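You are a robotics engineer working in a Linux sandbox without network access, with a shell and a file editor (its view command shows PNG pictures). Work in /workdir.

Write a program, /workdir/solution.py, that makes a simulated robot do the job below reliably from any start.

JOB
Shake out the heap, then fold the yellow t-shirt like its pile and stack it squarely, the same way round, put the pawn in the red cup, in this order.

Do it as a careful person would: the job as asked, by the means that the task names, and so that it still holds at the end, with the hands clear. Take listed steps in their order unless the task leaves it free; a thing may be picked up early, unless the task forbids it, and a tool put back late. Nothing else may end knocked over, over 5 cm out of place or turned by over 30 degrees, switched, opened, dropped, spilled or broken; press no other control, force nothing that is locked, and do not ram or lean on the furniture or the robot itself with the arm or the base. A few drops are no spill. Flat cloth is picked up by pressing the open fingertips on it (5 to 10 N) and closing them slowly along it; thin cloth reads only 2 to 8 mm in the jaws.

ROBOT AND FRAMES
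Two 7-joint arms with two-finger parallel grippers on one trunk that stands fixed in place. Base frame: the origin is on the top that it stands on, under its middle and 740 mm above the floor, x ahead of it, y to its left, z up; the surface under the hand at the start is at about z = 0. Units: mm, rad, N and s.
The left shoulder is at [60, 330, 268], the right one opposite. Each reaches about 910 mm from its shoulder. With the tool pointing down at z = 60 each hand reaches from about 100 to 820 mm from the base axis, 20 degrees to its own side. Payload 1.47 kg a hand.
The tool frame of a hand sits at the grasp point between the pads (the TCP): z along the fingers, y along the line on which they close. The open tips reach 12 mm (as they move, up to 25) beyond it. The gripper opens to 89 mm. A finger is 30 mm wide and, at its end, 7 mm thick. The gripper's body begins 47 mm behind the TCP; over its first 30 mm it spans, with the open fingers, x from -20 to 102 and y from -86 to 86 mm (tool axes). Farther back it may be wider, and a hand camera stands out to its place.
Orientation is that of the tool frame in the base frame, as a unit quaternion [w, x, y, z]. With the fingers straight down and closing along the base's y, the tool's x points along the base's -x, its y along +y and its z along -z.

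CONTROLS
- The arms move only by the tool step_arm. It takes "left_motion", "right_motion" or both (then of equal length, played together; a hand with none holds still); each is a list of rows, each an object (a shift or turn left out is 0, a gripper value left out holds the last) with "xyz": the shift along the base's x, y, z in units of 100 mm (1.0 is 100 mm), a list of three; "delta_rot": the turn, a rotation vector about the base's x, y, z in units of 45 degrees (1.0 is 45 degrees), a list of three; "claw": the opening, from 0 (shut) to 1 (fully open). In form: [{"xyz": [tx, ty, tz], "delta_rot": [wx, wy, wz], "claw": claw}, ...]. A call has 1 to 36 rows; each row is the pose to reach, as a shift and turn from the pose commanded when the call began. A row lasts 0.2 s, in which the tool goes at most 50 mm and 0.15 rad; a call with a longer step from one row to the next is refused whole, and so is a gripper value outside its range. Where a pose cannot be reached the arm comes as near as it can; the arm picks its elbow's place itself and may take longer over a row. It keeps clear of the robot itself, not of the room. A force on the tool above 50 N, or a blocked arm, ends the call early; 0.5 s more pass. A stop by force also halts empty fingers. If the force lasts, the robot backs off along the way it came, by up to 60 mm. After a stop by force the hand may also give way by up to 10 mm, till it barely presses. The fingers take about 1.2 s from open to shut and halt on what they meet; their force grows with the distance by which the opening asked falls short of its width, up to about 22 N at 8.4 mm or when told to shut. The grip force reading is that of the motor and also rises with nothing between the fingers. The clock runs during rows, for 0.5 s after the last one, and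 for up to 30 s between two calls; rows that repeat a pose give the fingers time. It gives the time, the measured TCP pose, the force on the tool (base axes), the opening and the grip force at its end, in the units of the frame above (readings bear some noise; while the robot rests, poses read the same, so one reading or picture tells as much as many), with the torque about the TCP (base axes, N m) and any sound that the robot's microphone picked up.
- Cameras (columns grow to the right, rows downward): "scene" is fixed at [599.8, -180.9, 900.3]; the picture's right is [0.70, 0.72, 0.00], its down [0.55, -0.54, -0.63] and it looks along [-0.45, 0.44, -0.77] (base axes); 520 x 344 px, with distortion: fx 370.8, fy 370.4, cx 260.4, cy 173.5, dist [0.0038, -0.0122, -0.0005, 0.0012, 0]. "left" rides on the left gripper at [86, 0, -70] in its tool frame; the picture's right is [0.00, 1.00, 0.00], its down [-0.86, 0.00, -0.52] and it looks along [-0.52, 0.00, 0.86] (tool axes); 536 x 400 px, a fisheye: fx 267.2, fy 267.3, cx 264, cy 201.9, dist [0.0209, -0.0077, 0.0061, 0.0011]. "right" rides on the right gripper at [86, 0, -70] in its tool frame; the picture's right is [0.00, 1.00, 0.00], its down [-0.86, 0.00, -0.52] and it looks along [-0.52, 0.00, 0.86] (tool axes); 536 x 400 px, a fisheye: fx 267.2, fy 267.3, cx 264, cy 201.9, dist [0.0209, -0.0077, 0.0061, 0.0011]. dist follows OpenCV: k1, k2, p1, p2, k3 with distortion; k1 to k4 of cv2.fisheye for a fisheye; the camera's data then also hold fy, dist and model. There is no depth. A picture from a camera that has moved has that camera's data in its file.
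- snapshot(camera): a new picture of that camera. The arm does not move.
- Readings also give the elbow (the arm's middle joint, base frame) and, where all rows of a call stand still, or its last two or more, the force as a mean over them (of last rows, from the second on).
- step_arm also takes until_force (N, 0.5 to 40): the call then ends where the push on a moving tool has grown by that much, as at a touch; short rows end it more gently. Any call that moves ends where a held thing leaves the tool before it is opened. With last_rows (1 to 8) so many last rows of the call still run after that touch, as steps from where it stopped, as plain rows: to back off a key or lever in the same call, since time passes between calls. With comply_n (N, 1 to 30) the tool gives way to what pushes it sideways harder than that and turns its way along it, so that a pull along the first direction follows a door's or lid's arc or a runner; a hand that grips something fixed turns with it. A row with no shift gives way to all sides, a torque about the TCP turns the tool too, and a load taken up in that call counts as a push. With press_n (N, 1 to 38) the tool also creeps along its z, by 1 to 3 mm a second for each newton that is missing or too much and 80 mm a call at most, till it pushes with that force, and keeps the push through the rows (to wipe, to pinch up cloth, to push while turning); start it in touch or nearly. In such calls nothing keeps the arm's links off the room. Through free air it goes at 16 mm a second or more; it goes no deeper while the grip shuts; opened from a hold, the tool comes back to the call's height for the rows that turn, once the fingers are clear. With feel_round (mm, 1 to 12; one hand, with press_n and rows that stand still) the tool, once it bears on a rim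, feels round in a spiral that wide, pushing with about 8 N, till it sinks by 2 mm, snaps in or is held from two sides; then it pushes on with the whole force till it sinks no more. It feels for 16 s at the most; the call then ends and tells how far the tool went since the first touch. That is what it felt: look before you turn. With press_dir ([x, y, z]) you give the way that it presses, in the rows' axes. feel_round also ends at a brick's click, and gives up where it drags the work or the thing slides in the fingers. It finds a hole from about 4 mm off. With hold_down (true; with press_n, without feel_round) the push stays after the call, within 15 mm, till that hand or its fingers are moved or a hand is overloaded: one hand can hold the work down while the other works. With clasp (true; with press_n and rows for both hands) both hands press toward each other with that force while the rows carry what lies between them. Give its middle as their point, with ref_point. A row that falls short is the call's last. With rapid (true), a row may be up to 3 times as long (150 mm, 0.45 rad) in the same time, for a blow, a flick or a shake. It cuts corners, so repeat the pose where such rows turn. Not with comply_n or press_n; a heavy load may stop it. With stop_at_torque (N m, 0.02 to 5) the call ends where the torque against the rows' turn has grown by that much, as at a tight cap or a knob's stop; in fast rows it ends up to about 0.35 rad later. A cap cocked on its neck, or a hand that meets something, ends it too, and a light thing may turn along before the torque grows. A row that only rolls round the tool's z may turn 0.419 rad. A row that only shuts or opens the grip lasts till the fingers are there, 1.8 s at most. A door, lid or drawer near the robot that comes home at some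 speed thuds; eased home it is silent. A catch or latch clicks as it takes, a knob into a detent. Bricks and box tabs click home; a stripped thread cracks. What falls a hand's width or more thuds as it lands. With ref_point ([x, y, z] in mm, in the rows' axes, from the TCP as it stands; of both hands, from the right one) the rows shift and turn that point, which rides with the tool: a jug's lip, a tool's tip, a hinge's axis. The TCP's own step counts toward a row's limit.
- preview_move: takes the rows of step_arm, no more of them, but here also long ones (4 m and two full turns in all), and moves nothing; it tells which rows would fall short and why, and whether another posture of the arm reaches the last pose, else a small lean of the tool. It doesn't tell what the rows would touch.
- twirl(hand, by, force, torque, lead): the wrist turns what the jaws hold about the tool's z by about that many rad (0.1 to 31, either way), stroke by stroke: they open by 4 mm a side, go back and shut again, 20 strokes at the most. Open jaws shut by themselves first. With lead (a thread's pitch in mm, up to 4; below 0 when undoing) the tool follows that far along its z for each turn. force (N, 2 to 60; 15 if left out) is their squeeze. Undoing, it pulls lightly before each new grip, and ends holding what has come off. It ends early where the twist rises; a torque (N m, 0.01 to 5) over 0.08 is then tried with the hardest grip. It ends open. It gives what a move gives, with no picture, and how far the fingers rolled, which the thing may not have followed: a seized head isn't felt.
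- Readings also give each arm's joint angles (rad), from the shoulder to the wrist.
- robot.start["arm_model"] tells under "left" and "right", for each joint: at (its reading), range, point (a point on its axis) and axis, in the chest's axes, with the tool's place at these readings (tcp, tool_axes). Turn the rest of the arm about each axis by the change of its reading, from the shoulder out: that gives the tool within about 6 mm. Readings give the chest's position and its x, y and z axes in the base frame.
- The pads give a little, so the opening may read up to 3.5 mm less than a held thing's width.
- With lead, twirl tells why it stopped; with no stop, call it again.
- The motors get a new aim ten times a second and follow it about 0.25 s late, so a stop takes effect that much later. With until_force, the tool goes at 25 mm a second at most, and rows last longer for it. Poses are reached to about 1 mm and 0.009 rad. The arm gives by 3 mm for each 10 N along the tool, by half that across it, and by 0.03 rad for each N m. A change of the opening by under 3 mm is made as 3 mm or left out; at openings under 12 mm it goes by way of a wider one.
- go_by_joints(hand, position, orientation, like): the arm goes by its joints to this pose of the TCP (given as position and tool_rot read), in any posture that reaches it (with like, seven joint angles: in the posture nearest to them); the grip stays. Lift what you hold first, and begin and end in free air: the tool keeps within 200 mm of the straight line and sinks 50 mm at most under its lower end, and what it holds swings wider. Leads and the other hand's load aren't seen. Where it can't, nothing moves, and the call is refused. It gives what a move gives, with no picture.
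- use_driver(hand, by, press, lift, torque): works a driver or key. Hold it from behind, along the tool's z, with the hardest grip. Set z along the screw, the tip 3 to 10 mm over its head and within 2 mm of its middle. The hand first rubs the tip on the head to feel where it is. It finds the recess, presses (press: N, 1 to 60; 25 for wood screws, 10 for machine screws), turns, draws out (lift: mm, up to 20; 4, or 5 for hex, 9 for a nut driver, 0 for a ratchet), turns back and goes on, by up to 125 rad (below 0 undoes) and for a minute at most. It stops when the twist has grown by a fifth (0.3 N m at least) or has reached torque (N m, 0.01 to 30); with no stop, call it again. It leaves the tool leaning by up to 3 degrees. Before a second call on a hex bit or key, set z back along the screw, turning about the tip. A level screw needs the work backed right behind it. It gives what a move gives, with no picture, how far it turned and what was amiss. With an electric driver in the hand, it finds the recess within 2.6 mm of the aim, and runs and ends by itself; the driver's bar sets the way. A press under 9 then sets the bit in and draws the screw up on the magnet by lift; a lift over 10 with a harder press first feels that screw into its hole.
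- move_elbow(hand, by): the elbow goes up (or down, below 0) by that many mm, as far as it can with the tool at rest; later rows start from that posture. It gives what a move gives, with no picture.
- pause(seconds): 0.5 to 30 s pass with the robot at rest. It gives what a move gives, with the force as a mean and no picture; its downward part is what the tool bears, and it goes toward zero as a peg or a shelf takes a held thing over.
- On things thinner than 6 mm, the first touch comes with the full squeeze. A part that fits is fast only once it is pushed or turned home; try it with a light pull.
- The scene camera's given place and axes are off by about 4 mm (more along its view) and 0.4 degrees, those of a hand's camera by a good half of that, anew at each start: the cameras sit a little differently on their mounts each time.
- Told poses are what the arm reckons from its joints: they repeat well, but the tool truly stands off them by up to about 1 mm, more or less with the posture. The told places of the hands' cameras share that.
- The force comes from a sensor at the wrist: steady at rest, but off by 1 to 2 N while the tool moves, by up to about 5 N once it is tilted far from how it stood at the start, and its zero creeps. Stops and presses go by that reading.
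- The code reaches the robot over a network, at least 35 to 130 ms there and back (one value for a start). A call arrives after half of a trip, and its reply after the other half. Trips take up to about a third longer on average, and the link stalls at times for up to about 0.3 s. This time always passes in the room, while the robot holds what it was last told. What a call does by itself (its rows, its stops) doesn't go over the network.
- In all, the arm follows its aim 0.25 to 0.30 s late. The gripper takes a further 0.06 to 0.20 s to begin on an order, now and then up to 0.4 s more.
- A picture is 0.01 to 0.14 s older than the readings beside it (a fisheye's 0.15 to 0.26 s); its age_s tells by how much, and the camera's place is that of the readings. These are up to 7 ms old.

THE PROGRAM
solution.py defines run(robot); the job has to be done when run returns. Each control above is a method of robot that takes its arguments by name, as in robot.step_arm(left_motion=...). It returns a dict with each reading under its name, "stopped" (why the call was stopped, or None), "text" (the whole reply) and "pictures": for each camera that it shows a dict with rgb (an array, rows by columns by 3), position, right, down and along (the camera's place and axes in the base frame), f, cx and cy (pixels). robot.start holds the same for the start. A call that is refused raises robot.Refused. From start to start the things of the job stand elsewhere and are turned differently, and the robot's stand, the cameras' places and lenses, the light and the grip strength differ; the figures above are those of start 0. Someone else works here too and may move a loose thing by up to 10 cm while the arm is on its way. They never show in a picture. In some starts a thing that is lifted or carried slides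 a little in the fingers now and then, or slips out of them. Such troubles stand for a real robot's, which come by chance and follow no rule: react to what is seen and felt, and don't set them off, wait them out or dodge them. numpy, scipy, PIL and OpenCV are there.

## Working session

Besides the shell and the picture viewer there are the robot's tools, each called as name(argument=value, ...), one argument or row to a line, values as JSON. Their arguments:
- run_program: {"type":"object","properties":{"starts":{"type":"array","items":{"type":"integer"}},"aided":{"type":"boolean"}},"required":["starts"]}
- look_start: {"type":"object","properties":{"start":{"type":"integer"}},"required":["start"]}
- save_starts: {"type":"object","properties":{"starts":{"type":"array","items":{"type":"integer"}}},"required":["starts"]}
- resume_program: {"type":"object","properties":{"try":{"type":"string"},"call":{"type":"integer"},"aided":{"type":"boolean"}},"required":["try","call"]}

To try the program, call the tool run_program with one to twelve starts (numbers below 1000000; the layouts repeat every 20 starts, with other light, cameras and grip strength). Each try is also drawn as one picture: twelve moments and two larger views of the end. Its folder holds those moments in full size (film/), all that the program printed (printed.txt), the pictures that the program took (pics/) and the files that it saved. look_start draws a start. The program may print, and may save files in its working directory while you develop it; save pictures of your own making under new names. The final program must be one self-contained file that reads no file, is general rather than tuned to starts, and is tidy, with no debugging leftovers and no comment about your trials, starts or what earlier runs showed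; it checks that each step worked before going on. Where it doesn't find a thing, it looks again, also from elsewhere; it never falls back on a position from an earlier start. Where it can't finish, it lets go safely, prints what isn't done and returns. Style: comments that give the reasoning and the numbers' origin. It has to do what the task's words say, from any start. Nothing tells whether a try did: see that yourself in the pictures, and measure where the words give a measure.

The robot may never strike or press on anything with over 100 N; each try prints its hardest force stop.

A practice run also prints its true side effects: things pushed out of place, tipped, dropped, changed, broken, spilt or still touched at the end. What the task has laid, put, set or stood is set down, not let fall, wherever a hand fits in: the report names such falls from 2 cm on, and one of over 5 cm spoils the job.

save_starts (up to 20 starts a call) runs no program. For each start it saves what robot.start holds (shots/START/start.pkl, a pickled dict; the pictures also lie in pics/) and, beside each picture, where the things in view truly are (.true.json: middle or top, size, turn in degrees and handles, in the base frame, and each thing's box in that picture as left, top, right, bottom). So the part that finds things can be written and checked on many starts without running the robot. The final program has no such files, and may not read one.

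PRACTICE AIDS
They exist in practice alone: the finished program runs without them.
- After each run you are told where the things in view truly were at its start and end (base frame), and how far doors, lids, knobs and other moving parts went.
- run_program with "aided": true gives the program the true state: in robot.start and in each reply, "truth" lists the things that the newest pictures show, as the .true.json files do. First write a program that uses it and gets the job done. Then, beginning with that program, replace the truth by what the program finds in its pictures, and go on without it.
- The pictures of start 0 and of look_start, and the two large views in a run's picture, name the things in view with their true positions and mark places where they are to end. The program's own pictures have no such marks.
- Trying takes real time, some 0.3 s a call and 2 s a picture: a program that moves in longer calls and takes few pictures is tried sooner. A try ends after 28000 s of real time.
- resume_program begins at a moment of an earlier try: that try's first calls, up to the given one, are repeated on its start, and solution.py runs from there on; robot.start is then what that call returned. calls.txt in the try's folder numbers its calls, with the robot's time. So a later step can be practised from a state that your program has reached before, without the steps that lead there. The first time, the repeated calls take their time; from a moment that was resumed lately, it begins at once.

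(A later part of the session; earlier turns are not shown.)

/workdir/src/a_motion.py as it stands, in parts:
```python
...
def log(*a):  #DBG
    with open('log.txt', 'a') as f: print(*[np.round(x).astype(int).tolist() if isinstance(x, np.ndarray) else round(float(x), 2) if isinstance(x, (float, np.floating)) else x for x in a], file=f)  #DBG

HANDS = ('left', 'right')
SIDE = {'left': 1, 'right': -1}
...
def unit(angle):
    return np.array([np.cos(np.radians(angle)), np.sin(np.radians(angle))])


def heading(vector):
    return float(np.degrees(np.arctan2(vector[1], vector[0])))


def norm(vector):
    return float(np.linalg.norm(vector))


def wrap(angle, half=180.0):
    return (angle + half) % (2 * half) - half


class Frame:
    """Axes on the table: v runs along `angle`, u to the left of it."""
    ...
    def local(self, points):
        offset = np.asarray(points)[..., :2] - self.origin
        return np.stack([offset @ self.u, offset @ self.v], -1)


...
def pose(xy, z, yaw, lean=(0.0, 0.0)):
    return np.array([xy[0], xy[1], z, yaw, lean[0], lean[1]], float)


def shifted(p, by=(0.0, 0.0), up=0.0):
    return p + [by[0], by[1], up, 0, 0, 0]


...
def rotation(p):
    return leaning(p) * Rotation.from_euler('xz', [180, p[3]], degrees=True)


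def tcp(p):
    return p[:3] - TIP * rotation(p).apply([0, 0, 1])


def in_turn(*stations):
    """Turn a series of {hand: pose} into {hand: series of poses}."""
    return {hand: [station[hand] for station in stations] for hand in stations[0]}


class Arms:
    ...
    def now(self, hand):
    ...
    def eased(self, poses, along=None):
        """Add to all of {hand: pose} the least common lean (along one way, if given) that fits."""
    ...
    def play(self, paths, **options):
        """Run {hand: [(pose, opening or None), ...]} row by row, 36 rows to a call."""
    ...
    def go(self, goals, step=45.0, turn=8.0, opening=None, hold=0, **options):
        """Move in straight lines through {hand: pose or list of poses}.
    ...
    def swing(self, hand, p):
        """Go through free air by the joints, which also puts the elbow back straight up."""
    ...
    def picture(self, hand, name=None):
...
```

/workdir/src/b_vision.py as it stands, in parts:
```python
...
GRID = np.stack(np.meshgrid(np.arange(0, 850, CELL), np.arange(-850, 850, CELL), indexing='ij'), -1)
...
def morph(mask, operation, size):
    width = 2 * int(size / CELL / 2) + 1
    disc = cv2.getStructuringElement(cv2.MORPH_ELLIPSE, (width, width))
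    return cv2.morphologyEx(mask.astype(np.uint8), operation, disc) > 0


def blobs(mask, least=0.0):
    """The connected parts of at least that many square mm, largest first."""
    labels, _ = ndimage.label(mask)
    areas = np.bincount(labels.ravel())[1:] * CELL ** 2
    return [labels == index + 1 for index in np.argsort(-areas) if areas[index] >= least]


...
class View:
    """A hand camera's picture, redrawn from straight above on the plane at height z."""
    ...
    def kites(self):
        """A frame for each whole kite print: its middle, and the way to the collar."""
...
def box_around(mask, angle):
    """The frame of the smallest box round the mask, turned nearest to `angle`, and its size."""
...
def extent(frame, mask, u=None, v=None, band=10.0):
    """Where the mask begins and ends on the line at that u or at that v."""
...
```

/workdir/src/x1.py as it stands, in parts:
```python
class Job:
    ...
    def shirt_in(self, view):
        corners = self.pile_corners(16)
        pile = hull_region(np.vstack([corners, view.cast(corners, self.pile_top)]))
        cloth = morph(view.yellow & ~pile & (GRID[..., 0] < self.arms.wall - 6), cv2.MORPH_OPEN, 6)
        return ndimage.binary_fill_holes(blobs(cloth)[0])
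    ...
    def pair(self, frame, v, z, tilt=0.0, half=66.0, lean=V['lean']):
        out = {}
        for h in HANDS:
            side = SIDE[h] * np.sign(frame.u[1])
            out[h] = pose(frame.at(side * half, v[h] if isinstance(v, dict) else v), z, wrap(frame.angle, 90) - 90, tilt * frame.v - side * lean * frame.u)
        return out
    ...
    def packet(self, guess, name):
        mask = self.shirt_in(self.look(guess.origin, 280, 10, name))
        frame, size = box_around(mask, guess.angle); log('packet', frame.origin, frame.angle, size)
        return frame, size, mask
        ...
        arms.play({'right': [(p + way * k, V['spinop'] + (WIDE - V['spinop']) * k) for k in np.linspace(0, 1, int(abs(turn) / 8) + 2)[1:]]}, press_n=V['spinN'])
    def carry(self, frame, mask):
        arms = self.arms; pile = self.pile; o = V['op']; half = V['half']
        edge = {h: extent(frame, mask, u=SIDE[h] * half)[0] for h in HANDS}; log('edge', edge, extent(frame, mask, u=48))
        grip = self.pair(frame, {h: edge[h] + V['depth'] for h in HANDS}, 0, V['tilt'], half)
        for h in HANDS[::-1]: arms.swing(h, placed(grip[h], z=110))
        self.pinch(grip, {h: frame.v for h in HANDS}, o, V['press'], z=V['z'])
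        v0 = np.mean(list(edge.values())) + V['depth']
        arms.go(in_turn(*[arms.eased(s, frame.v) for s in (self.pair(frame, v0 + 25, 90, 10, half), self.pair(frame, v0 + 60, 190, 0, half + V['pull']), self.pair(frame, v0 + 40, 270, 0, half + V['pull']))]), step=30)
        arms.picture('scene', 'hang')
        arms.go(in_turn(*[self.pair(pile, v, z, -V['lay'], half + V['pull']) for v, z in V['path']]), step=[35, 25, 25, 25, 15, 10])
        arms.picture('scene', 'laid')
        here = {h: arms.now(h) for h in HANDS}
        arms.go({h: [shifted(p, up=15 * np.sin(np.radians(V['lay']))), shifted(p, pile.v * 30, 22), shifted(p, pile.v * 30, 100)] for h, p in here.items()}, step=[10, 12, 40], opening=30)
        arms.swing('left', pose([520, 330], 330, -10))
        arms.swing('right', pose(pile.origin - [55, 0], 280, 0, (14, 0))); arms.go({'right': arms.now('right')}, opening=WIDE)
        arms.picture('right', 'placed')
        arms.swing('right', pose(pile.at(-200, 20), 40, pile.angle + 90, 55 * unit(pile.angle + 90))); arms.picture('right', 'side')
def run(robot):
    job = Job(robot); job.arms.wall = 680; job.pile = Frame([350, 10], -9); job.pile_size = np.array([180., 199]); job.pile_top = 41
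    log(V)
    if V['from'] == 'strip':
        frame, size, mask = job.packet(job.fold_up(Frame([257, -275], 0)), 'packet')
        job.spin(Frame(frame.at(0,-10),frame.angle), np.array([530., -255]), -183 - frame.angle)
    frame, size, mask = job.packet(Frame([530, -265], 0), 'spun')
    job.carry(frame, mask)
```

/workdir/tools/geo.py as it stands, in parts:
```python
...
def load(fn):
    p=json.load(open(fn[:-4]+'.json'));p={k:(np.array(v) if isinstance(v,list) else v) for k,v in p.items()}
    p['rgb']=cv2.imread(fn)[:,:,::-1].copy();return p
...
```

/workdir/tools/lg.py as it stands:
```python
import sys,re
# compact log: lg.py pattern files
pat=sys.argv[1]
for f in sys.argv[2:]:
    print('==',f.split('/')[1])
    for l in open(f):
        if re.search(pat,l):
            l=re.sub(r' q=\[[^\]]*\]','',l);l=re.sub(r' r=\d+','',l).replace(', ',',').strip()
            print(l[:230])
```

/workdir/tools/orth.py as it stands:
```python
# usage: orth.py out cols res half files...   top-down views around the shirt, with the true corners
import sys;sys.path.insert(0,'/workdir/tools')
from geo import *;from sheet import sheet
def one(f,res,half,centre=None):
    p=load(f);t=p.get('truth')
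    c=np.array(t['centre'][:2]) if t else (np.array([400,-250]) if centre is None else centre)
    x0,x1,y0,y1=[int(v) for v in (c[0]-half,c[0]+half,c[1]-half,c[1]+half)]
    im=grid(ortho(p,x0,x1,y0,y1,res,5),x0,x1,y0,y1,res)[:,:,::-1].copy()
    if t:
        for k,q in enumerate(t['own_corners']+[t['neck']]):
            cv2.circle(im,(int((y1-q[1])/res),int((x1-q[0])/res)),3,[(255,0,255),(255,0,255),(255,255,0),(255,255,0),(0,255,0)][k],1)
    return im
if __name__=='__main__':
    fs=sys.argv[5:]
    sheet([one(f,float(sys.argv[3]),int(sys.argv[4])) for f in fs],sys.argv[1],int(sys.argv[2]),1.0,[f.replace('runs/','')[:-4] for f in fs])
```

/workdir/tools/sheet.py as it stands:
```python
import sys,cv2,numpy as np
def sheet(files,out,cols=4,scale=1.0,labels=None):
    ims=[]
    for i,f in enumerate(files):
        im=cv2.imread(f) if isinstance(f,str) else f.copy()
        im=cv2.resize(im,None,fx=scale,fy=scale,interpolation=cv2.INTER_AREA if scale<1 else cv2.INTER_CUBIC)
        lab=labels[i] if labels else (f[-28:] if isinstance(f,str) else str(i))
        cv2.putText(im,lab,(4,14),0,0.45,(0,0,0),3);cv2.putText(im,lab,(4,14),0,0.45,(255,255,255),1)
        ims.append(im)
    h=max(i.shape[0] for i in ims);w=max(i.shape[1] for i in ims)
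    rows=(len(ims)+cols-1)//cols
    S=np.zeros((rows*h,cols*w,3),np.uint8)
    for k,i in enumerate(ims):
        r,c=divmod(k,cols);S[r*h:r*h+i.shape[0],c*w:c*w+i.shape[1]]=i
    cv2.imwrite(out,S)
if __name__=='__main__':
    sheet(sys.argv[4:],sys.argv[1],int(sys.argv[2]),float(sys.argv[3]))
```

View /workdir/view/a.png

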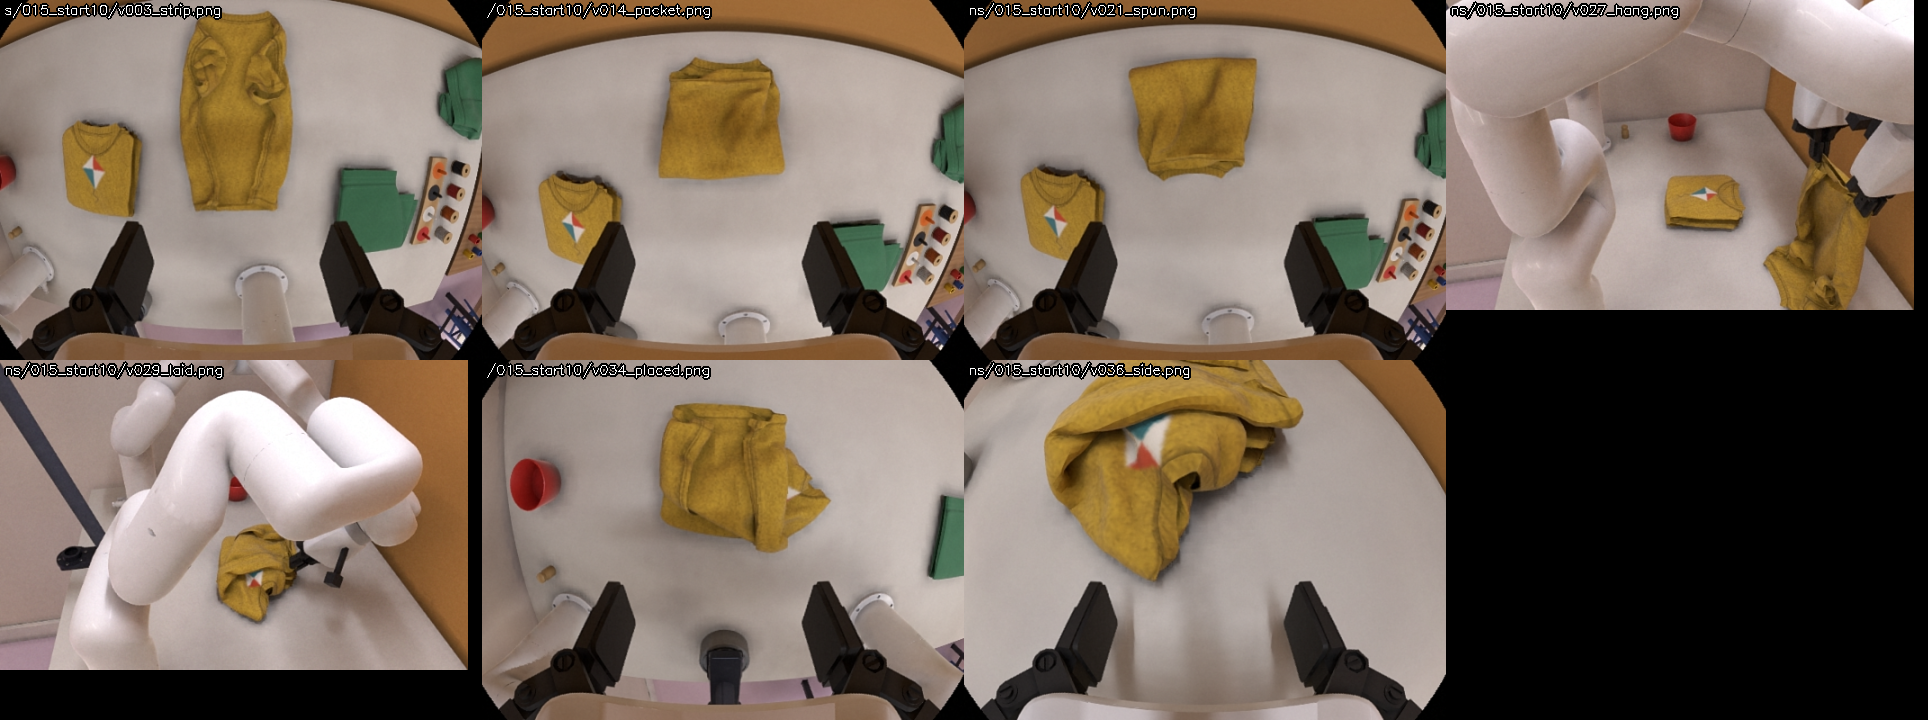

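```bash
cd /workdir; sed -n 68,72p runs/015_start10/calls.txt; python3 - <<'E'
s=open('src/x1.py').read()
a=s.index("    def carry(");b=s.index("        arms.picture('scene', 'hang')")
s=s[:a]+'''    def scoop(self, h, frame, mask):
        arms = self.arms; side = SIDE[h]; o = V['op']
        if V['diag']:
            d = unit(frame.angle - side * V['diag'])
            pts = GRID[mask]; line = frame.at(side * V['half'], -70); off = (pts - line) @ np.array([-d[1], d[0]])
            edge = line + d * ((pts[np.abs(off) < 10] - line) @ d).min()
        else:
            d = frame.v; edge = frame.at(side * V['half'], extent(frame, mask, u=side * V['half'], band=12)[0])
        inner = edge + d * V['depth']; yaw = heading(d) - 90
        if h == 'left' and V['diag']: yaw += 180
        def at(gap, tilt, z): return pose(inner - d * gap / 2, z, yaw, tilt * d)
        t0, t1 = V['tilt']; z0 = (o / 2 + 7) * np.sin(np.radians(t0)) + 2
        arms.swing(h, at(o, t0, 110))
        arms.go({h: [at(o, t0, z0 + 12), at(o, t0, z0 + 2)]}, step=[35, 6], opening=o)
        arms.play({h: [(arms.now(h), o)] * 3}, press_n=V['press'])
        z = arms.now(h)[2]
        rows = [(at(g, t0 + (t1 - t0) * (1 - g / o), z - (z0 - 6) * (1 - g / o) * V['sink']), g) for g in (*np.linspace(o, 13, V['rows'])[1:], 0, 0)]
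        arms.play({h: rows}, press_n=V['press'])
        arms.picture(h, 'grip' + h)
        p = arms.now(h); p[4:] = 15 * frame.v - side * (22 if h == 'right' else 5) * frame.u
        arms.go({h: shifted(p, up=6)})
    def carry(self, frame, mask):
        arms = self.arms; pile = self.pile; half = V['half']
        for h in HANDS[::-1]: self.scoop(h, frame, mask)
        v0 = np.mean([frame.local(arms.now(h))[1] for h in HANDS])
        arms.go(in_turn(*[arms.eased(s, frame.v) for s in (self.pair(frame, v0 + 25, 90, 10, half), self.pair(frame, v0 + 60, 190, 0, half + V['pull']), self.pair(frame, v0 + 40, 270, 0, half + V['pull']))]), step=30)
        arms.picture('scene', 'hang')
        if next(t for t in arms.truth if t['name'] == 'yellow t-shirt')['neck'][2] < 150: return
'''+s[b+len("        arms.picture('scene', 'hang')\n"):]
s=s.replace("""    frame, size, mask = job.packet(Frame([530, -265], 0), 'spun')
""","""    mask = job.shirt_in(View(job.arms.picture('right', 'spun'), 10)); frame, size = box_around(mask, 0)
""")
open('src/x1.py','w').write(s)
E
cat > src/v1.py <<'E'
import os
PATH=((-100,270),(-85,205),(-10,165),(45,115),(65,75),(72,58))
V={'from':'spun','lean':12,'op':52,'half':60,'depth':40,'tilt':(15,35),'press':8,'pull':5,'lay':40,'path':PATH,'diag':0,'rows':6,'sink':1}
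VS=[{}, dict(diag=45,tilt=(15,15),depth=45,op=58,half=66), dict(tilt=(12,12),depth=55,op=68)]
k=0
try:
    while True:
        try: os.mkdir(f'/workdir/cnt/{k}');break
        except FileExistsError: k+=1
except Exception as e: log('no counter',e);k=os.urandom(1)[0]
V.update(VS[k%len(VS)])
E
cat src/a_motion.py src/b_vision.py src/v1.py src/x1.py > solution.py; mkdir -p cnt; python3 -c "import solution"; rm -rf cnt/*; chmod 777 cnt
```

```text
68 148.0 s step_arm
69 150.4 s go_by_joints
70 150.4 s snapshot
71 152.3 s go_by_joints
72 154.1 s go_by_joints
```

resume_program(
  try="015_start10",
  call=70,
  aided=true,
)

```text
start 10: the program ran to its end; ended at 193 s after 24 calls; force stops 0; side effects: none; picture: runs/016_start10/film.png
truly, at the start (base frame, mm): yellow t-shirt middle [319.0, -237.0, 35.0], its own corners (two of the hem, then the upper outer ends) [[418.0, -219.0, 2.0], [331.0, -200.0, 2.0], [241.0, -174.0, 6.0], [357.0, -329.0, 1.0]], the middle of its top edge [223.0, -274.0, 8.0], 22% lying open; pawn middle [170.0, 366.0, 23.0], turned -97.0 degrees; red cup middle [354.0, 343.0, 29.0], turned -96.0 degrees; folded yellow t-shirt middle [350.0, 10.0, 30.0], turned -99.0 degrees; folded yellow t-shirt middle [342.0, 4.0, 10.0], turned -101.0 degrees
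truly, at the end (base frame, mm): yellow t-shirt middle [352.0, 10.0, 56.0], its own corners (two of the hem, then the upper outer ends) [[443.0, 13.0, 51.0], [418.0, -43.0, 59.0], [336.0, -50.0, 50.0], [329.0, 70.0, 68.0]], the middle of its top edge [440.0, -1.0, 58.0], 29% lying open; pawn middle [170.0, 366.0, 23.0], turned -97.0 degrees; red cup middle [354.0, 343.0, 29.0], turned -96.0 degrees; folded yellow t-shirt middle [342.0, 4.0, 10.0], turned -101.0 degrees; folded yellow t-shirt middle [350.0, 10.0, 30.0], turned -98.0 degrees
```

resume_program(
  try="015_start10",
  call=70,
  aided=true,
)

```text
start 10: the program crashed; ended at 175 s after 16 calls; force stops 1, the hardest at 50 N; side effects: kite tee is still touched; picture: runs/017_start10/film.png
truly, at the start (base frame, mm): yellow t-shirt middle [319.0, -237.0, 35.0], its own corners (two of the hem, then the upper outer ends) [[418.0, -219.0, 2.0], [331.0, -200.0, 2.0], [241.0, -174.0, 6.0], [357.0, -329.0, 1.0]], the middle of its top edge [223.0, -274.0, 8.0], 22% lying open; pawn middle [170.0, 366.0, 23.0], turned -97.0 degrees; red cup middle [354.0, 343.0, 29.0], turned -96.0 degrees; folded yellow t-shirt middle [350.0, 10.0, 30.0], turned -99.0 degrees; folded yellow t-shirt middle [342.0, 4.0, 10.0], turned -101.0 degrees
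truly, at the end (base frame, mm): yellow t-shirt middle [341.0, -47.0, 186.0], its own corners (two of the hem, then the upper outer ends) [[335.0, 21.0, 246.0], [317.0, -79.0, 256.0], [258.0, 22.0, 44.0], [370.0, -67.0, 202.0]], the middle of its top edge [349.0, 33.0, 226.0], 16% lying open; pawn middle [170.0, 366.0, 23.0], turned -97.0 degrees; red cup middle [354.0, 343.0, 29.0], turned -96.0 degrees; folded yellow t-shirt middle [350.0, 10.0, 30.0], turned -99.0 degrees; folded yellow t-shirt middle [342.0, 4.0, 10.0], turned -101.0 degrees
Traceback (most recent call last):
  File "solution.py", line 538, in run
    job.carry(frame, mask)
    ~~~~~~~~~^^^^^^^^^^^^^
  File "solution.py", line 523, in carry
    arms.go(in_turn(*[self.pair(pile, v, z, -V['lay'], half + V['pull']) for v, z in V['path']]), step=[35, 25, 25, 25, 15, 10])
    ~~~~~~~^^^^^^^^^^^^^^^^^^^^^^^^^^^^^^^^^^^^^^^^^^^^^^^^^^^^^^^^^^^^^^^^^^^^^^^^^^^^^^^^^^^^^^^^^^^^^^^^^^^^^^^^^^^^^^^^^^^^^
  File "solution.py", line 235, in go
    self.play({hand: path + path[-1:] * hold for hand, path in paths.items()}, **options)
    ~~~~~~~~~^^^^^^^^^^^^^^^^^^^^^^^^^^^^^^^^^^^^^^^^^^^^^^^^^^^^^^^^^^^^^^^^^^^^^^^^^^^^
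  File "solution.py", line 215, in play
    raise Setback(stopped)
<run_path>.Setback: stopped in row 9 (right hand): the force on the tool passed its limit at 50 N (the readings are from after the stop); the commanded pose is now the measured one
```

```bash
cd /workdir; ls -ld --time-style=full-iso runs/01[67]*; ls cnt; python3 tools/lg.py . runs/01[67]*/log.txt; python3 tools/sheet.py view/a.png 4 0.9 runs/01[67]*/v*.png
```

```text
drwxr-xr-x 4 agent agent 4096 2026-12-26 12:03:28.628396962 +0000 runs/016_start10
drwxr-xr-x 4 agent agent 4096 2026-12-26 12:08:11.800410500 +0000 runs/017_start10
0
1
== 016_start10
{'from': 'spun','lean': 12,'op': 52,'half': 60,'depth': 40,'tilt': (15,35),'press': 8,'pull': 5,'lay': 40,'path': ((-100,270),(-85,205),(-10,165),(45,115),(65,75),(72,58)),'diag': 0,'rows': 6,'sink': 1}
[1] snap right spun {'own_corners': [[445,-236,4],[452,-295,10],[526,-313,24],[564,-201,11]],'neck': [429,-251,2],'top_z': 38,'lies_open': 0.29}
[2] t=152.5 swing R[448,-317,109,-88,15,1] F[0,0,0] o=88.8
[3] t=154.2 scoop R[449,-317,13,-88,15,0] F[0,0,1] o=52.0
[4] t=155.4 scoop R[451,-317,7,-88,15,0] F[0,0,0] o=52.0
[5] t=157.1 scoop R[455,-316,5,-88,21,1] F[-4,0,10] o=28.4   NOTE right hand out of reach,approached as far as the arm can: row 3 (row 3: joint 7 at its end (1 is at the shoulder); short by 3.0 mm and 0.052 rad)
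[6] snap right gripright {'own_corners': [[443,-236,4],[452,-294,8],[521,-314,21],[563,-202,11]],'neck': [432,-253,5],'top_z': 38,'lies_open': 0.29}
[7] t=159.2 scoop R[457,-317,10,-87,14,23] F[1,0,2] o=7.6
[8] t=161.9 swing L[436,-197,110,-87,15,1] F[0,0,0] o=30.0
[9] t=163.4 scoop L[435,-197,13,-88,15,0] F[0,0,0] o=52.0
[10] t=164.7 scoop L[437,-197,6,-88,15,0] F[-1,1,5] o=52.4
[11] t=166.6 scoop L[460,-197,6,-88,35,1] F[-1,0,5] o=6.4
[12] snap left gripleft {'own_corners': [[453,-240,15],[454,-298,19],[514,-312,21],[559,-203,10]],'neck': [444,-256,18],'top_z': 41,'lies_open': 0.25}
[13] t=167.9 scoop L[461,-196,10,-88,16,-4] F[0,0,2] o=6.0
[14] t=170.5 carry L[495,-189,268,-87,0,-12] F[0,-2,-1] o=5.2 R[501,-318,270,-88,0,12] F[0,2,0] o=7.2
[15] snap scene hang {'own_corners': [[497,-231,282],[499,-298,276],[514,-313,192],[496,-201,155]],'neck': [493,-250,286],'top_z': 297,'lies_open': 0.08}
[16] t=176.4 carry L[432,62,59,-99,-41,-6] F[-1,-2,1] o=5.2 R[411,-66,57,-99,-38,18] F[1,1,1] o=6.4
[17] snap scene laid {'own_corners': [[431,20,69],[411,-46,59],[336,-50,49],[331,71,68]],'neck': [427,2,73],'top_z': 81,'lies_open': 0.26}
[18] t=179.1 carry L[462,58,158,-99,-41,-6] F[-1,-1,0] o=30.0 R[441,-71,158,-99,-38,18] F[1,0,0] o=30.4
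[19] t=182.0 swing L[520,330,331,-10,0,0] F[0,0,-1] o=30.0
[20] t=186.2 swing R[295,10,280,0,14,0] F[0,0,1] o=30.4
[21] t=187.8 carry R[295,10,280,0,14,0] F[0,0,0] o=88.8
[22] snap right placed {'own_corners': [[443,13,51],[418,-43,59],[336,-50,50],[329,70,68]],'neck': [440,-1,58],'top_z': 82,'lies_open': 0.29}
[23] t=192.7 swing R[339,-190,40,81,9,54] F[0,0,0] o=88.8
[24] snap right side {'own_corners': [[443,13,51],[418,-43,59],[336,-50,50],[329,70,68]],'neck': [440,-1,58],'top_z': 82,'lies_open': 0.29}
== 017_start10
{'from': 'spun','lean': 12,'op': 58,'half': 66,'depth': 45,'tilt': (15,15),'press': 8,'pull': 5,'lay': 40,'path': ((-100,270),(-85,205),(-10,165),(45,115),(65,75),(72,58)),'diag': 45,'rows': 6,'sink': 1}
[1] snap right spun {'own_corners': [[445,-236,4],[452,-295,10],[526,-313,24],[564,-201,11]],'neck': [429,-251,2],'top_z': 38,'lies_open': 0.29}
[2] t=152.2 swing R[456,-320,110,-43,10,11] F[0,0,0] o=88.8
[3] t=153.8 scoop R[456,-319,14,-42,10,11] F[0,0,0] o=58.0
[4] t=155.0 scoop R[457,-317,6,-42,10,11] F[0,0,4] o=58.0
[5] t=157.0 scoop R[476,-300,7,-43,10,11] F[-1,-1,8] o=7.6
[6] snap right gripright {'own_corners': [[445,-237,4],[459,-286,8],[526,-312,21],[564,-201,11]],'neck': [431,-252,3],'top_z': 38,'lies_open': 0.27}
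[7] t=158.1 scoop R[474,-299,10,-43,14,22] F[-1,-1,1] o=7.2
[8] t=161.2 swing L[448,-191,110,48,11,-10] F[0,0,0] o=30.0
[9] t=162.8 scoop L[448,-191,14,48,11,-10] F[0,0,0] o=58.0
[10] t=164.0 scoop L[450,-193,6,48,11,-10] F[-1,1,4] o=58.0
[11] t=166.6 scoop L[469,-211,6,47,11,-10] F[0,0,6] o=8.0
[12] snap left gripleft {'own_corners': [[447,-240,2],[458,-285,12],[526,-312,21],[566,-203,11]],'neck': [432,-253,3],'top_z': 40,'lies_open': 0.25}
[13] t=167.4 scoop L[468,-209,7,47,15,-4] F[0,0,2] o=7.6
[14] t=172.8 carry L[504,-196,274,-88,1,-14] F[5,-26,0] o=6.8 R[512,-307,268,-86,-1,14] F[-5,26,0] o=7.2
[15] snap scene hang {'own_corners': [[496,-200,265],[508,-282,274],[528,-320,213],[557,-262,231]],'neck': [495,-222,270],'top_z': 306,'lies_open': 0.12}
[16] t=175.2 carry L[342,3,270,-96,-27,-9] F[0,-2,0] o=6.4 R[326,-126,271,-95,-25,17] F[0,2,0] o=2.4  STOP stopped in row 9 (right hand): the force on the tool passed its limit at 50 N (the readings are from after the
```

View /workdir/view/a.png

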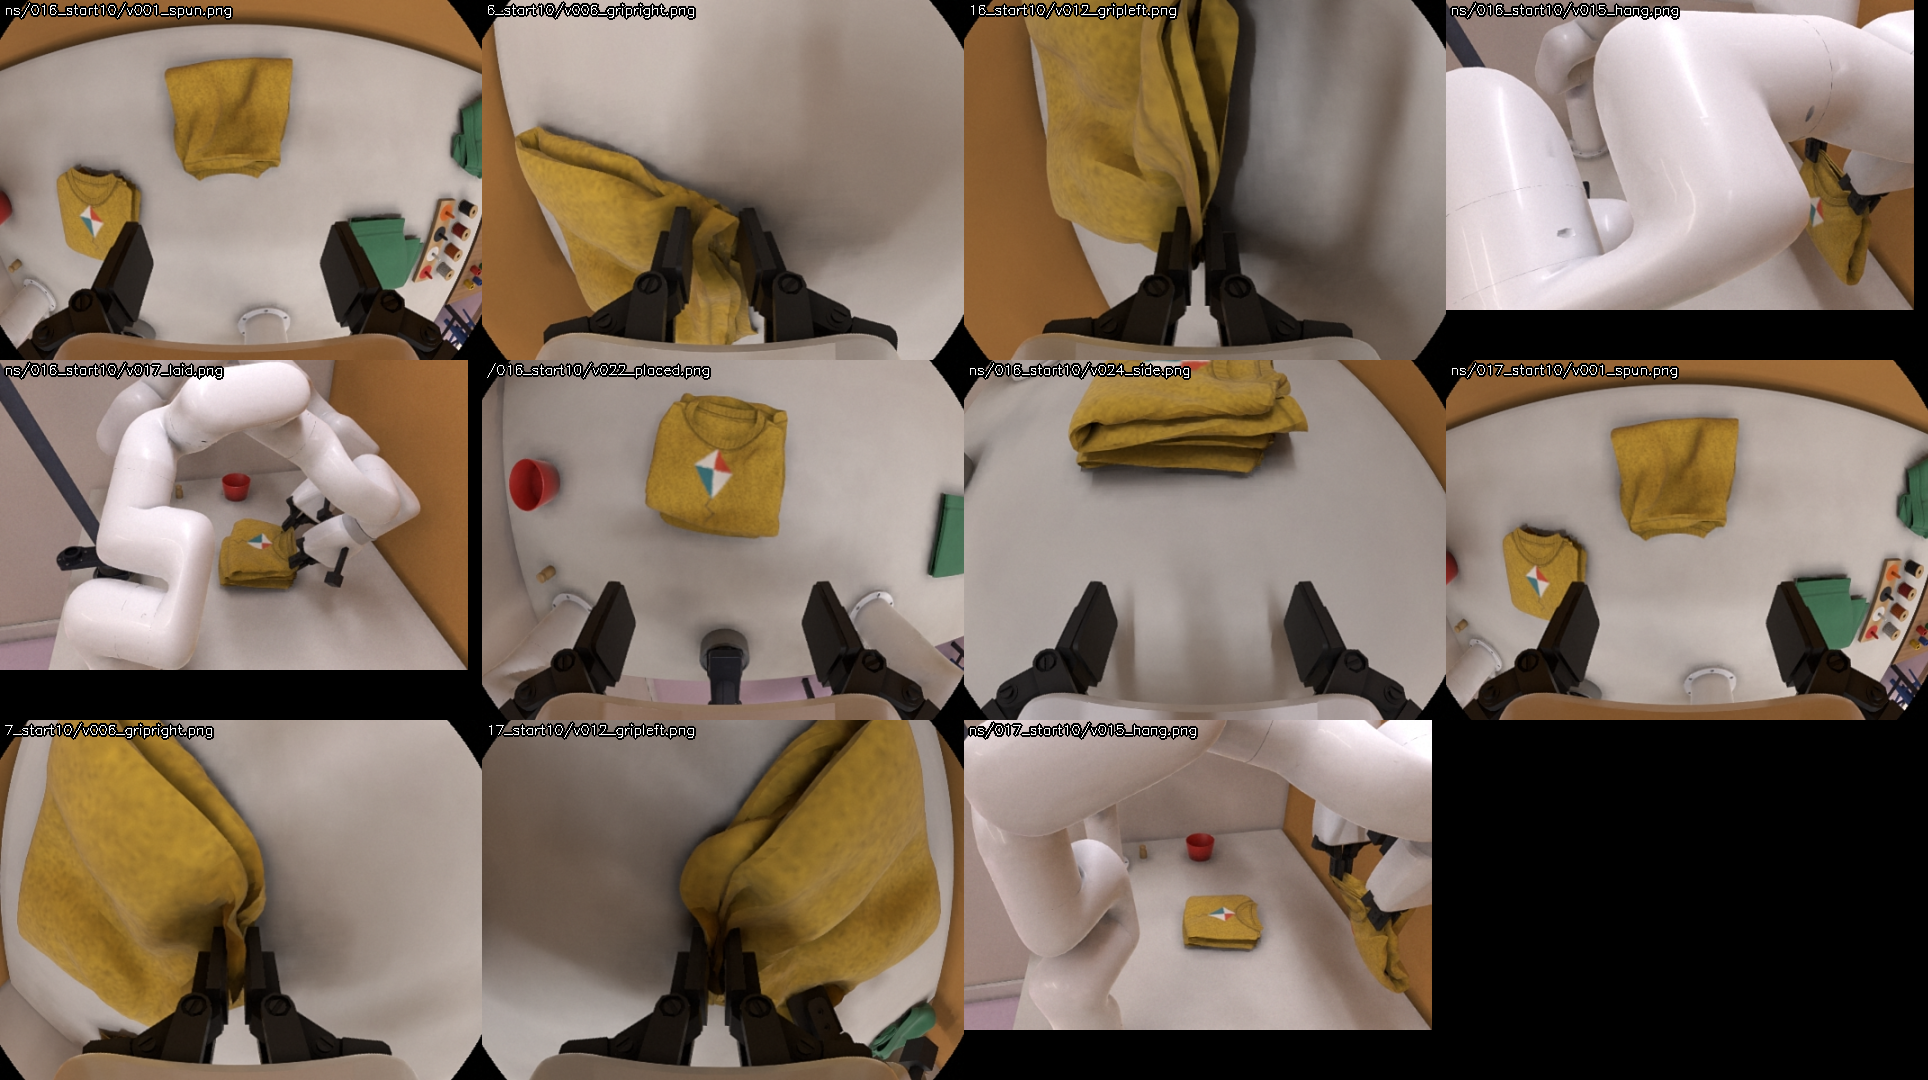

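```bash
cd /workdir; rm -rf cnt; grep -E "^\[(2|3|5|7|8|11|13|14|16)\]" runs/016_start10/log.txt | sed 's/, /,/g' | cut -c1-220; cat > tools/env.py <<'E'
import sys,glob,json,pickle,os
sys.path.insert(0,'/workdir/tools')
from geo import load
from sheet import sheet
def src(*names):
    g={}
    exec(''.join(open(f'/workdir/src/{n}.py').read() for n in names),g);g['log']=lambda *a:None;return g
E
python3 - <<'E'
import sys;sys.path.insert(0,'tools')
from env import *
globals().update(src('a_motion','b_vision'))
p=load('runs/016_start10/v022_placed.png')
for z in (50,60,70,80):
    v=View(p,z);m=ndimage.binary_fill_holes(blobs(morph(v.yellow&(GRID[...,0]<660),cv2.MORPH_OPEN,6))[0]);f,s=box_around(m,0)
    print(z,f.origin.round(),round(f.angle),s.round(),[(k.origin.round(),round(k.angle)) for k in v.kites()],[np.round(extent(f,m,v=x)).tolist() for x in(-70,-35,0,35,70)])
# kite vs truth on the pile
import glob
for fn in sorted(glob.glob('shots/*/pics/000_[rl]*t.png')):
    T=[t for t in json.load(open(fn[:-4]+'.true.json'))['things'] if t['name'].startswith('folded yellow')]
    if not T: continue
    t=max(T,key=lambda t:t['centre'][2]);f=Frame(t['centre'],t['yaw']+90)
    v=View(load(fn),41)
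    for k in v.kites(): print(fn[6:9],fn[-9:-4],f.local(k.origin).round(),round(wrap(k.angle-f.angle),1),end=' | ')
E
```

```text
[2] t=152.5 r=168 swing R[448,-317,109,-88,15,1] F[0,0,0] o=88.8 q=[-0.6,-0.4,0.7,2.7,0.5,0.5,1.2]  
[3] t=154.2 r=173 scoop R[449,-317,13,-88,15,0] F[0,0,1] o=52.0 q=[-0.8,0.1,0.7,2.8,-0.5,0.1,1.9]  
[5] t=157.1 r=194 scoop R[455,-316,5,-88,21,1] F[-4,0,10] o=28.4 q=[-0.1,0.2,-0.1,2.6,-1.7,-0.1,3.1]   NOTE right hand out of reach,approached as far as the arm can: row 3 (row 3: joint 7 at its end (1 is at the shoulder
[7] t=159.2 r=213 scoop R[457,-317,10,-87,14,23] F[1,0,2] o=7.6 q=[-1.6,0.7,1.2,2.6,-0.8,0.3,1.8]  
[8] t=161.9 r=236 swing L[436,-197,110,-87,15,1] F[0,0,0] o=30.0 q=[1.2,0.6,-0.2,1.6,-0.1,0.9,-0.4]  
[11] t=166.6 r=285 scoop L[460,-197,6,-88,35,1] F[-1,0,5] o=6.4 q=[1.5,0.8,-0.5,1.7,-0.4,0.5,-0.0]  
[13] t=167.9 r=301 scoop L[461,-196,10,-88,16,-4] F[0,0,2] o=6.0 q=[1.1,0.7,-0.2,1.6,-0.2,0.6,-0.4]  
[14] t=170.5 r=328 carry L[495,-189,268,-87,0,-12] F[0,-2,-1] o=5.2 q=[0.8,0.6,0.1,1.1,0.1,1.3,-0.7] R[501,-318,270,-88,0,12] F[0,2,0] o=7.2 q=[-1.7,0.6,1.9,2.0,-0.4,1.3,1.9]  
[16] t=176.4 r=390 carry L[432,62,59,-99,-41,-6] F[-1,-2,1] o=5.2 q=[0.4,0.7,-0.0,1.6,0.4,1.6,-1.4] R[411,-66,57,-99,-38,18] F[1,1,1] o=6.4 q=[-2.0,-0.8,2.2,1.8,1.0,1.7,1.5]  
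50 [359.  14.] -6 [202. 202.] [(array([352.,  18.]), -7)] [[-99.0, 98.0], [-98.0, 100.0], [-98.0, 94.0], [-92.0, 91.0], [-92.0, 83.0]]
60 [360.  13.] -6 [196. 197.] [(array([352.,  18.]), -8)] [[-97.0, 95.0], [-95.0, 97.0], [-95.0, 93.0], [-89.0, 89.0], [-87.0, 80.0]]
70 [359.  13.] -6 [191. 190.] [(array([352.,  18.]), -8)] [[-95.0, 90.0], [-91.0, 95.0], [-91.0, 90.0], [-87.0, 86.0], [-85.0, 78.0]]
80 [359.  14.] -5 [184. 185.] [(array([352.,  18.]), -8)] [[-91.0, 85.0], [-89.0, 91.0], [-89.0, 86.0], [-85.0, 81.0], [-85.0, 71.0]]
0/p right [-3.  1.] 3.7 | 1/p _left [-0.  3.] -14.2 | 1/p right [-3.  1.] -10.8 | 10/ _left [-3. -1.] 0.4 | 10/ right [-5. -1.] 3.8 | 11/ _left [-1. -1.] -1.2 | 11/ right [-2.  0.] 2.6 | 12/ _left [-4.  4.] -6.1 | 12/ right [-6.  4.] 1.4 | 13/ _left [-1. -2.] -2.2 | 13/ right [-4. -2.] 2.5 | 14/ _left [-2. -2.] -2.4 | 14/ right [-5. -1.] 0.7 | 15/ _left [-5. -1.] -0.5 | 15/ right [-3.  1.] 1.5 | 16/ right [-4. -2.] 3.3 | 17/ _left [-4.  2.] -1.8 | 17/ right [-1. -4.] 4.2 | 18/ _left [2. 6.] -4.9 | 19/ _left [0. 1.] -0.4 | 19/ right [-7.  7.] 0.7 | 2/p right [-10.   7.] 0.8 | 3/p _left [1. 1.] -1.8 | 3/p right [-1.  0.] 3.1 | 4/p _left [ 0. -4.] 1.4 | 4/p right [-0.  1.] 1.9 | 5/p _left [-4. -6.] -2.6 | 5/p right [-12.   3.] 1.7 | 6/p right [-2.  1.] 2.6 | 7/p _left [ 1. -0.] -0.1 | 7/p right [-9. -1.] 1.6 | 8/p _left [-5.  3.] -0.7 | 8/p right [-4.  1.] 1.5 | 9/p _left [ 1. -0.] -1.7 | 9/p right [-9.  4.] -1.3 | 
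```

```bash
cd /workdir; cat > tools/ik.py <<'E'
import pickle,numpy as np
from scipy.spatial.transform import Rotation as Rot
START=pickle.load(open('/workdir/shots/1/start.pkl','rb'));M=START['arm_model']
def rod(a,t):
    K=np.array([[0,-a[2],a[1]],[a[2],0,-a[0]],[-a[1],a[0],0]]);return np.eye(3)+np.sin(t)*K+(1-np.cos(t))*K@K
def fk(h,q):
    m=M[h];P=np.array(m['point']+[m['tcp']],float);A=np.array(m['axis'],float);A/=np.linalg.norm(A,axis=1)[:,None];T=np.array(m['tool_axes'],float).T
    for i in range(7):
        R=rod(A[i],q[i]-m['at'][i]);P[i+1:]=(P[i+1:]-P[i])@R.T+P[i];A[i+1:]=A[i+1:]@R.T;T=R@T
    return P+[0,0,268],A,T
def ik(h,q,pos,R,free=range(7),n=40):
    q=np.array(q,float);free=list(free)
    for _ in range(n):
        P,A,T=fk(h,q);e=np.r_[(pos-P[7])/300,Rot.from_matrix(R@T.T).as_rotvec()]
        if np.linalg.norm(e)<1e-3: break
        J=np.vstack([np.cross(A,P[7]-P[:7]).T/300,A.T])[:,free]
        d=J.T@np.linalg.solve(J@J.T+1e-4*np.eye(6),e);q[free]+=d*min(1,0.3/np.abs(d).max())
    return q,np.linalg.norm(e),P
E
python3 - <<'E'
import sys;sys.path.insert(0,'tools')
from env import *;from ik import *
globals().update(src('a_motion'))
def trace(h,poses,q3,free=range(7)):
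    p=poses[0];sh=np.array([60,330*SIDE[h]]);az=heading(p[:2]-sh);m=-SIDE[h]
    q=[m*np.radians(az)-q3,0.2,q3,2.2,0,0.7,m*np.radians(az-p[3])]
    q,e,P=ik(h,q,tcp(p),rotation(p).as_matrix(),[0,1,3,4,5,6],100);out=[q]
    for a,b in zip(poses,poses[1:]):
        for k in np.linspace(0,1,9)[1:]:
            p=a+(b-a)*k;q,e,P=ik(h,q,tcp(p),rotation(p).as_matrix(),free)
        out.append(q)
    return ' '.join(str(np.round(q,1).tolist()).replace(' ','') for q in out[1:])
for xy in ((450,-317),(480,-317),(450,-60)):
  for ang in (0,25,-25):
    for q3 in (0,-0.8,0.8):
        d=unit(ang);print(xy,ang,q3,trace('right',[pose(xy,110,ang-90,0*d),pose(xy,7,ang-90,15*d),pose(np.array(xy)+20*d,5,ang-90,33*d)],q3))
E
```

```text
(450, -317) 0 0 [0.0,0.1,-0.0,2.8,-0.1,0.0,1.7] [0.4,0.3,-0.4,2.9,-0.1,-0.6,1.8]
(450, -317) 0 -0.8 [0.8,0.1,-0.6,2.8,0.5,0.0,1.2] [-0.8,0.5,1.0,2.8,0.6,-0.7,0.9]
(450, -317) 0 0.8 [-0.7,0.1,0.6,2.7,-0.6,0.1,2.1] [-0.7,0.2,0.6,2.5,-2.7,0.2,4.1]
(450, -317) 25 0 [0.1,0.1,0.0,2.7,0.7,0.1,0.5] [-0.1,0.2,0.2,2.6,2.2,0.2,-1.0]
(450, -317) 25 -0.8 [0.9,0.1,-0.8,2.7,1.0,0.2,0.3] [0.7,0.2,-0.7,2.6,2.1,0.3,-0.8]
(450, -317) 25 0.8 [-0.8,0.1,0.8,2.7,0.3,0.1,0.8] [-1.3,0.6,1.2,2.8,0.5,-0.5,0.4]
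(450, -317) -25 0 [0.0,0.1,-0.0,2.7,-0.7,0.2,2.7] [0.2,0.1,-0.1,2.6,-2.1,0.3,4.1]
(450, -317) -25 -0.8 [0.8,0.1,-0.8,2.7,-0.4,0.1,2.4] [1.4,0.6,-1.3,2.8,-0.6,-0.4,2.9]
(450, -317) -25 0.8 [-0.8,0.1,0.8,2.7,-1.0,0.2,2.9] [-0.7,0.2,0.7,2.6,-2.0,0.4,3.9]
(480, -317) 0 0 [0.0,0.1,-0.0,2.7,-0.1,0.1,1.7] [0.2,0.3,-0.2,2.8,-0.1,-0.5,1.7]
(480, -317) 0 -0.8 [0.7,0.2,-0.5,2.6,0.6,0.1,1.2] [-0.7,0.5,0.9,2.7,0.7,-0.6,0.9]
(480, -317) 0 0.8 [-0.6,0.2,0.5,2.6,-0.7,0.1,2.1] [-0.6,0.3,0.6,2.4,-2.6,0.1,4.0]
(480, -317) 25 0 [-0.0,0.2,0.1,2.6,0.6,0.1,0.6] [-0.4,0.3,0.4,2.5,2.2,0.1,-1.0]
(480, -317) 25 -0.8 [0.7,0.2,-0.6,2.6,0.9,0.2,0.4] [0.5,0.2,-0.4,2.5,2.1,0.3,-0.8]
(480, -317) 25 0.8 [-0.7,0.2,0.7,2.7,-0.0,0.1,1.1] [-1.0,0.4,0.9,2.8,-0.1,-0.4,0.9]
(480, -317) -25 0 [0.1,0.2,-0.1,2.6,-0.6,0.2,2.6] [0.4,0.2,-0.4,2.5,-2.1,0.2,4.1]
(480, -317) -25 -0.8 [0.8,0.2,-0.7,2.6,-0.0,0.1,2.2] [1.2,0.5,-1.0,2.8,-0.0,-0.3,2.4]
(480, -317) -25 0.8 [-0.6,0.2,0.6,2.6,-0.9,0.3,2.8] [-0.4,0.2,0.4,2.5,-2.0,0.3,3.9]
(450, -60) 0 0 [0.8,0.3,-0.1,2.4,-0.5,0.3,2.6] [1.5,0.5,-1.0,2.4,-1.4,-0.1,3.7]
(450, -60) 0 -0.8 [1.4,0.4,-0.7,2.4,0.3,0.2,2.1] [1.7,0.6,-0.8,2.5,0.3,-0.2,2.3]
(450, -60) 0 0.8 [0.1,0.3,0.5,2.4,-0.9,0.4,2.9] [0.3,0.3,0.3,2.4,-1.7,0.4,3.7]
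(450, -60) 25 0 [0.7,0.3,-0.1,2.5,-0.2,0.1,1.9] [1.2,0.4,-0.6,2.6,-0.2,-0.4,2.1]
(450, -60) 25 -0.8 [1.2,0.3,-0.5,2.5,0.5,0.2,1.4] [0.6,0.4,0.2,2.6,0.6,-0.5,1.3]
(450, -60) 25 0.8 [0.1,0.3,0.5,2.4,-0.8,0.2,2.4] [0.3,0.4,0.2,2.3,-2.3,0.1,3.9]
(450, -60) -25 0 [0.8,0.3,-0.1,2.3,-0.5,0.4,3.1] [1.1,0.4,-0.4,2.3,-1.1,0.5,3.7]
(450, -60) -25 -0.8 [1.5,0.4,-0.8,2.3,0.1,0.4,2.7] [1.8,0.7,-1.0,2.4,0.0,0.2,2.9]
(450, -60) -25 0.8 [0.1,0.4,0.5,2.3,-0.9,0.6,3.4] [0.3,0.4,0.4,2.3,-1.3,0.7,3.8]
```

```bash
cd /workdir; python3 tools/orth.py view/a.png 6 1.6 240 runs/007_start10/v*side[msh].png runs/007_start17/v*side[msh].png runs/007_start12/v035*.png runs/007_start12/v041*.png runs/008_start{0,3,13,17}/v04[89]*side*.png runs/008_start{5,12}/v04[89]*side*.png
```

```text
(no output)
```

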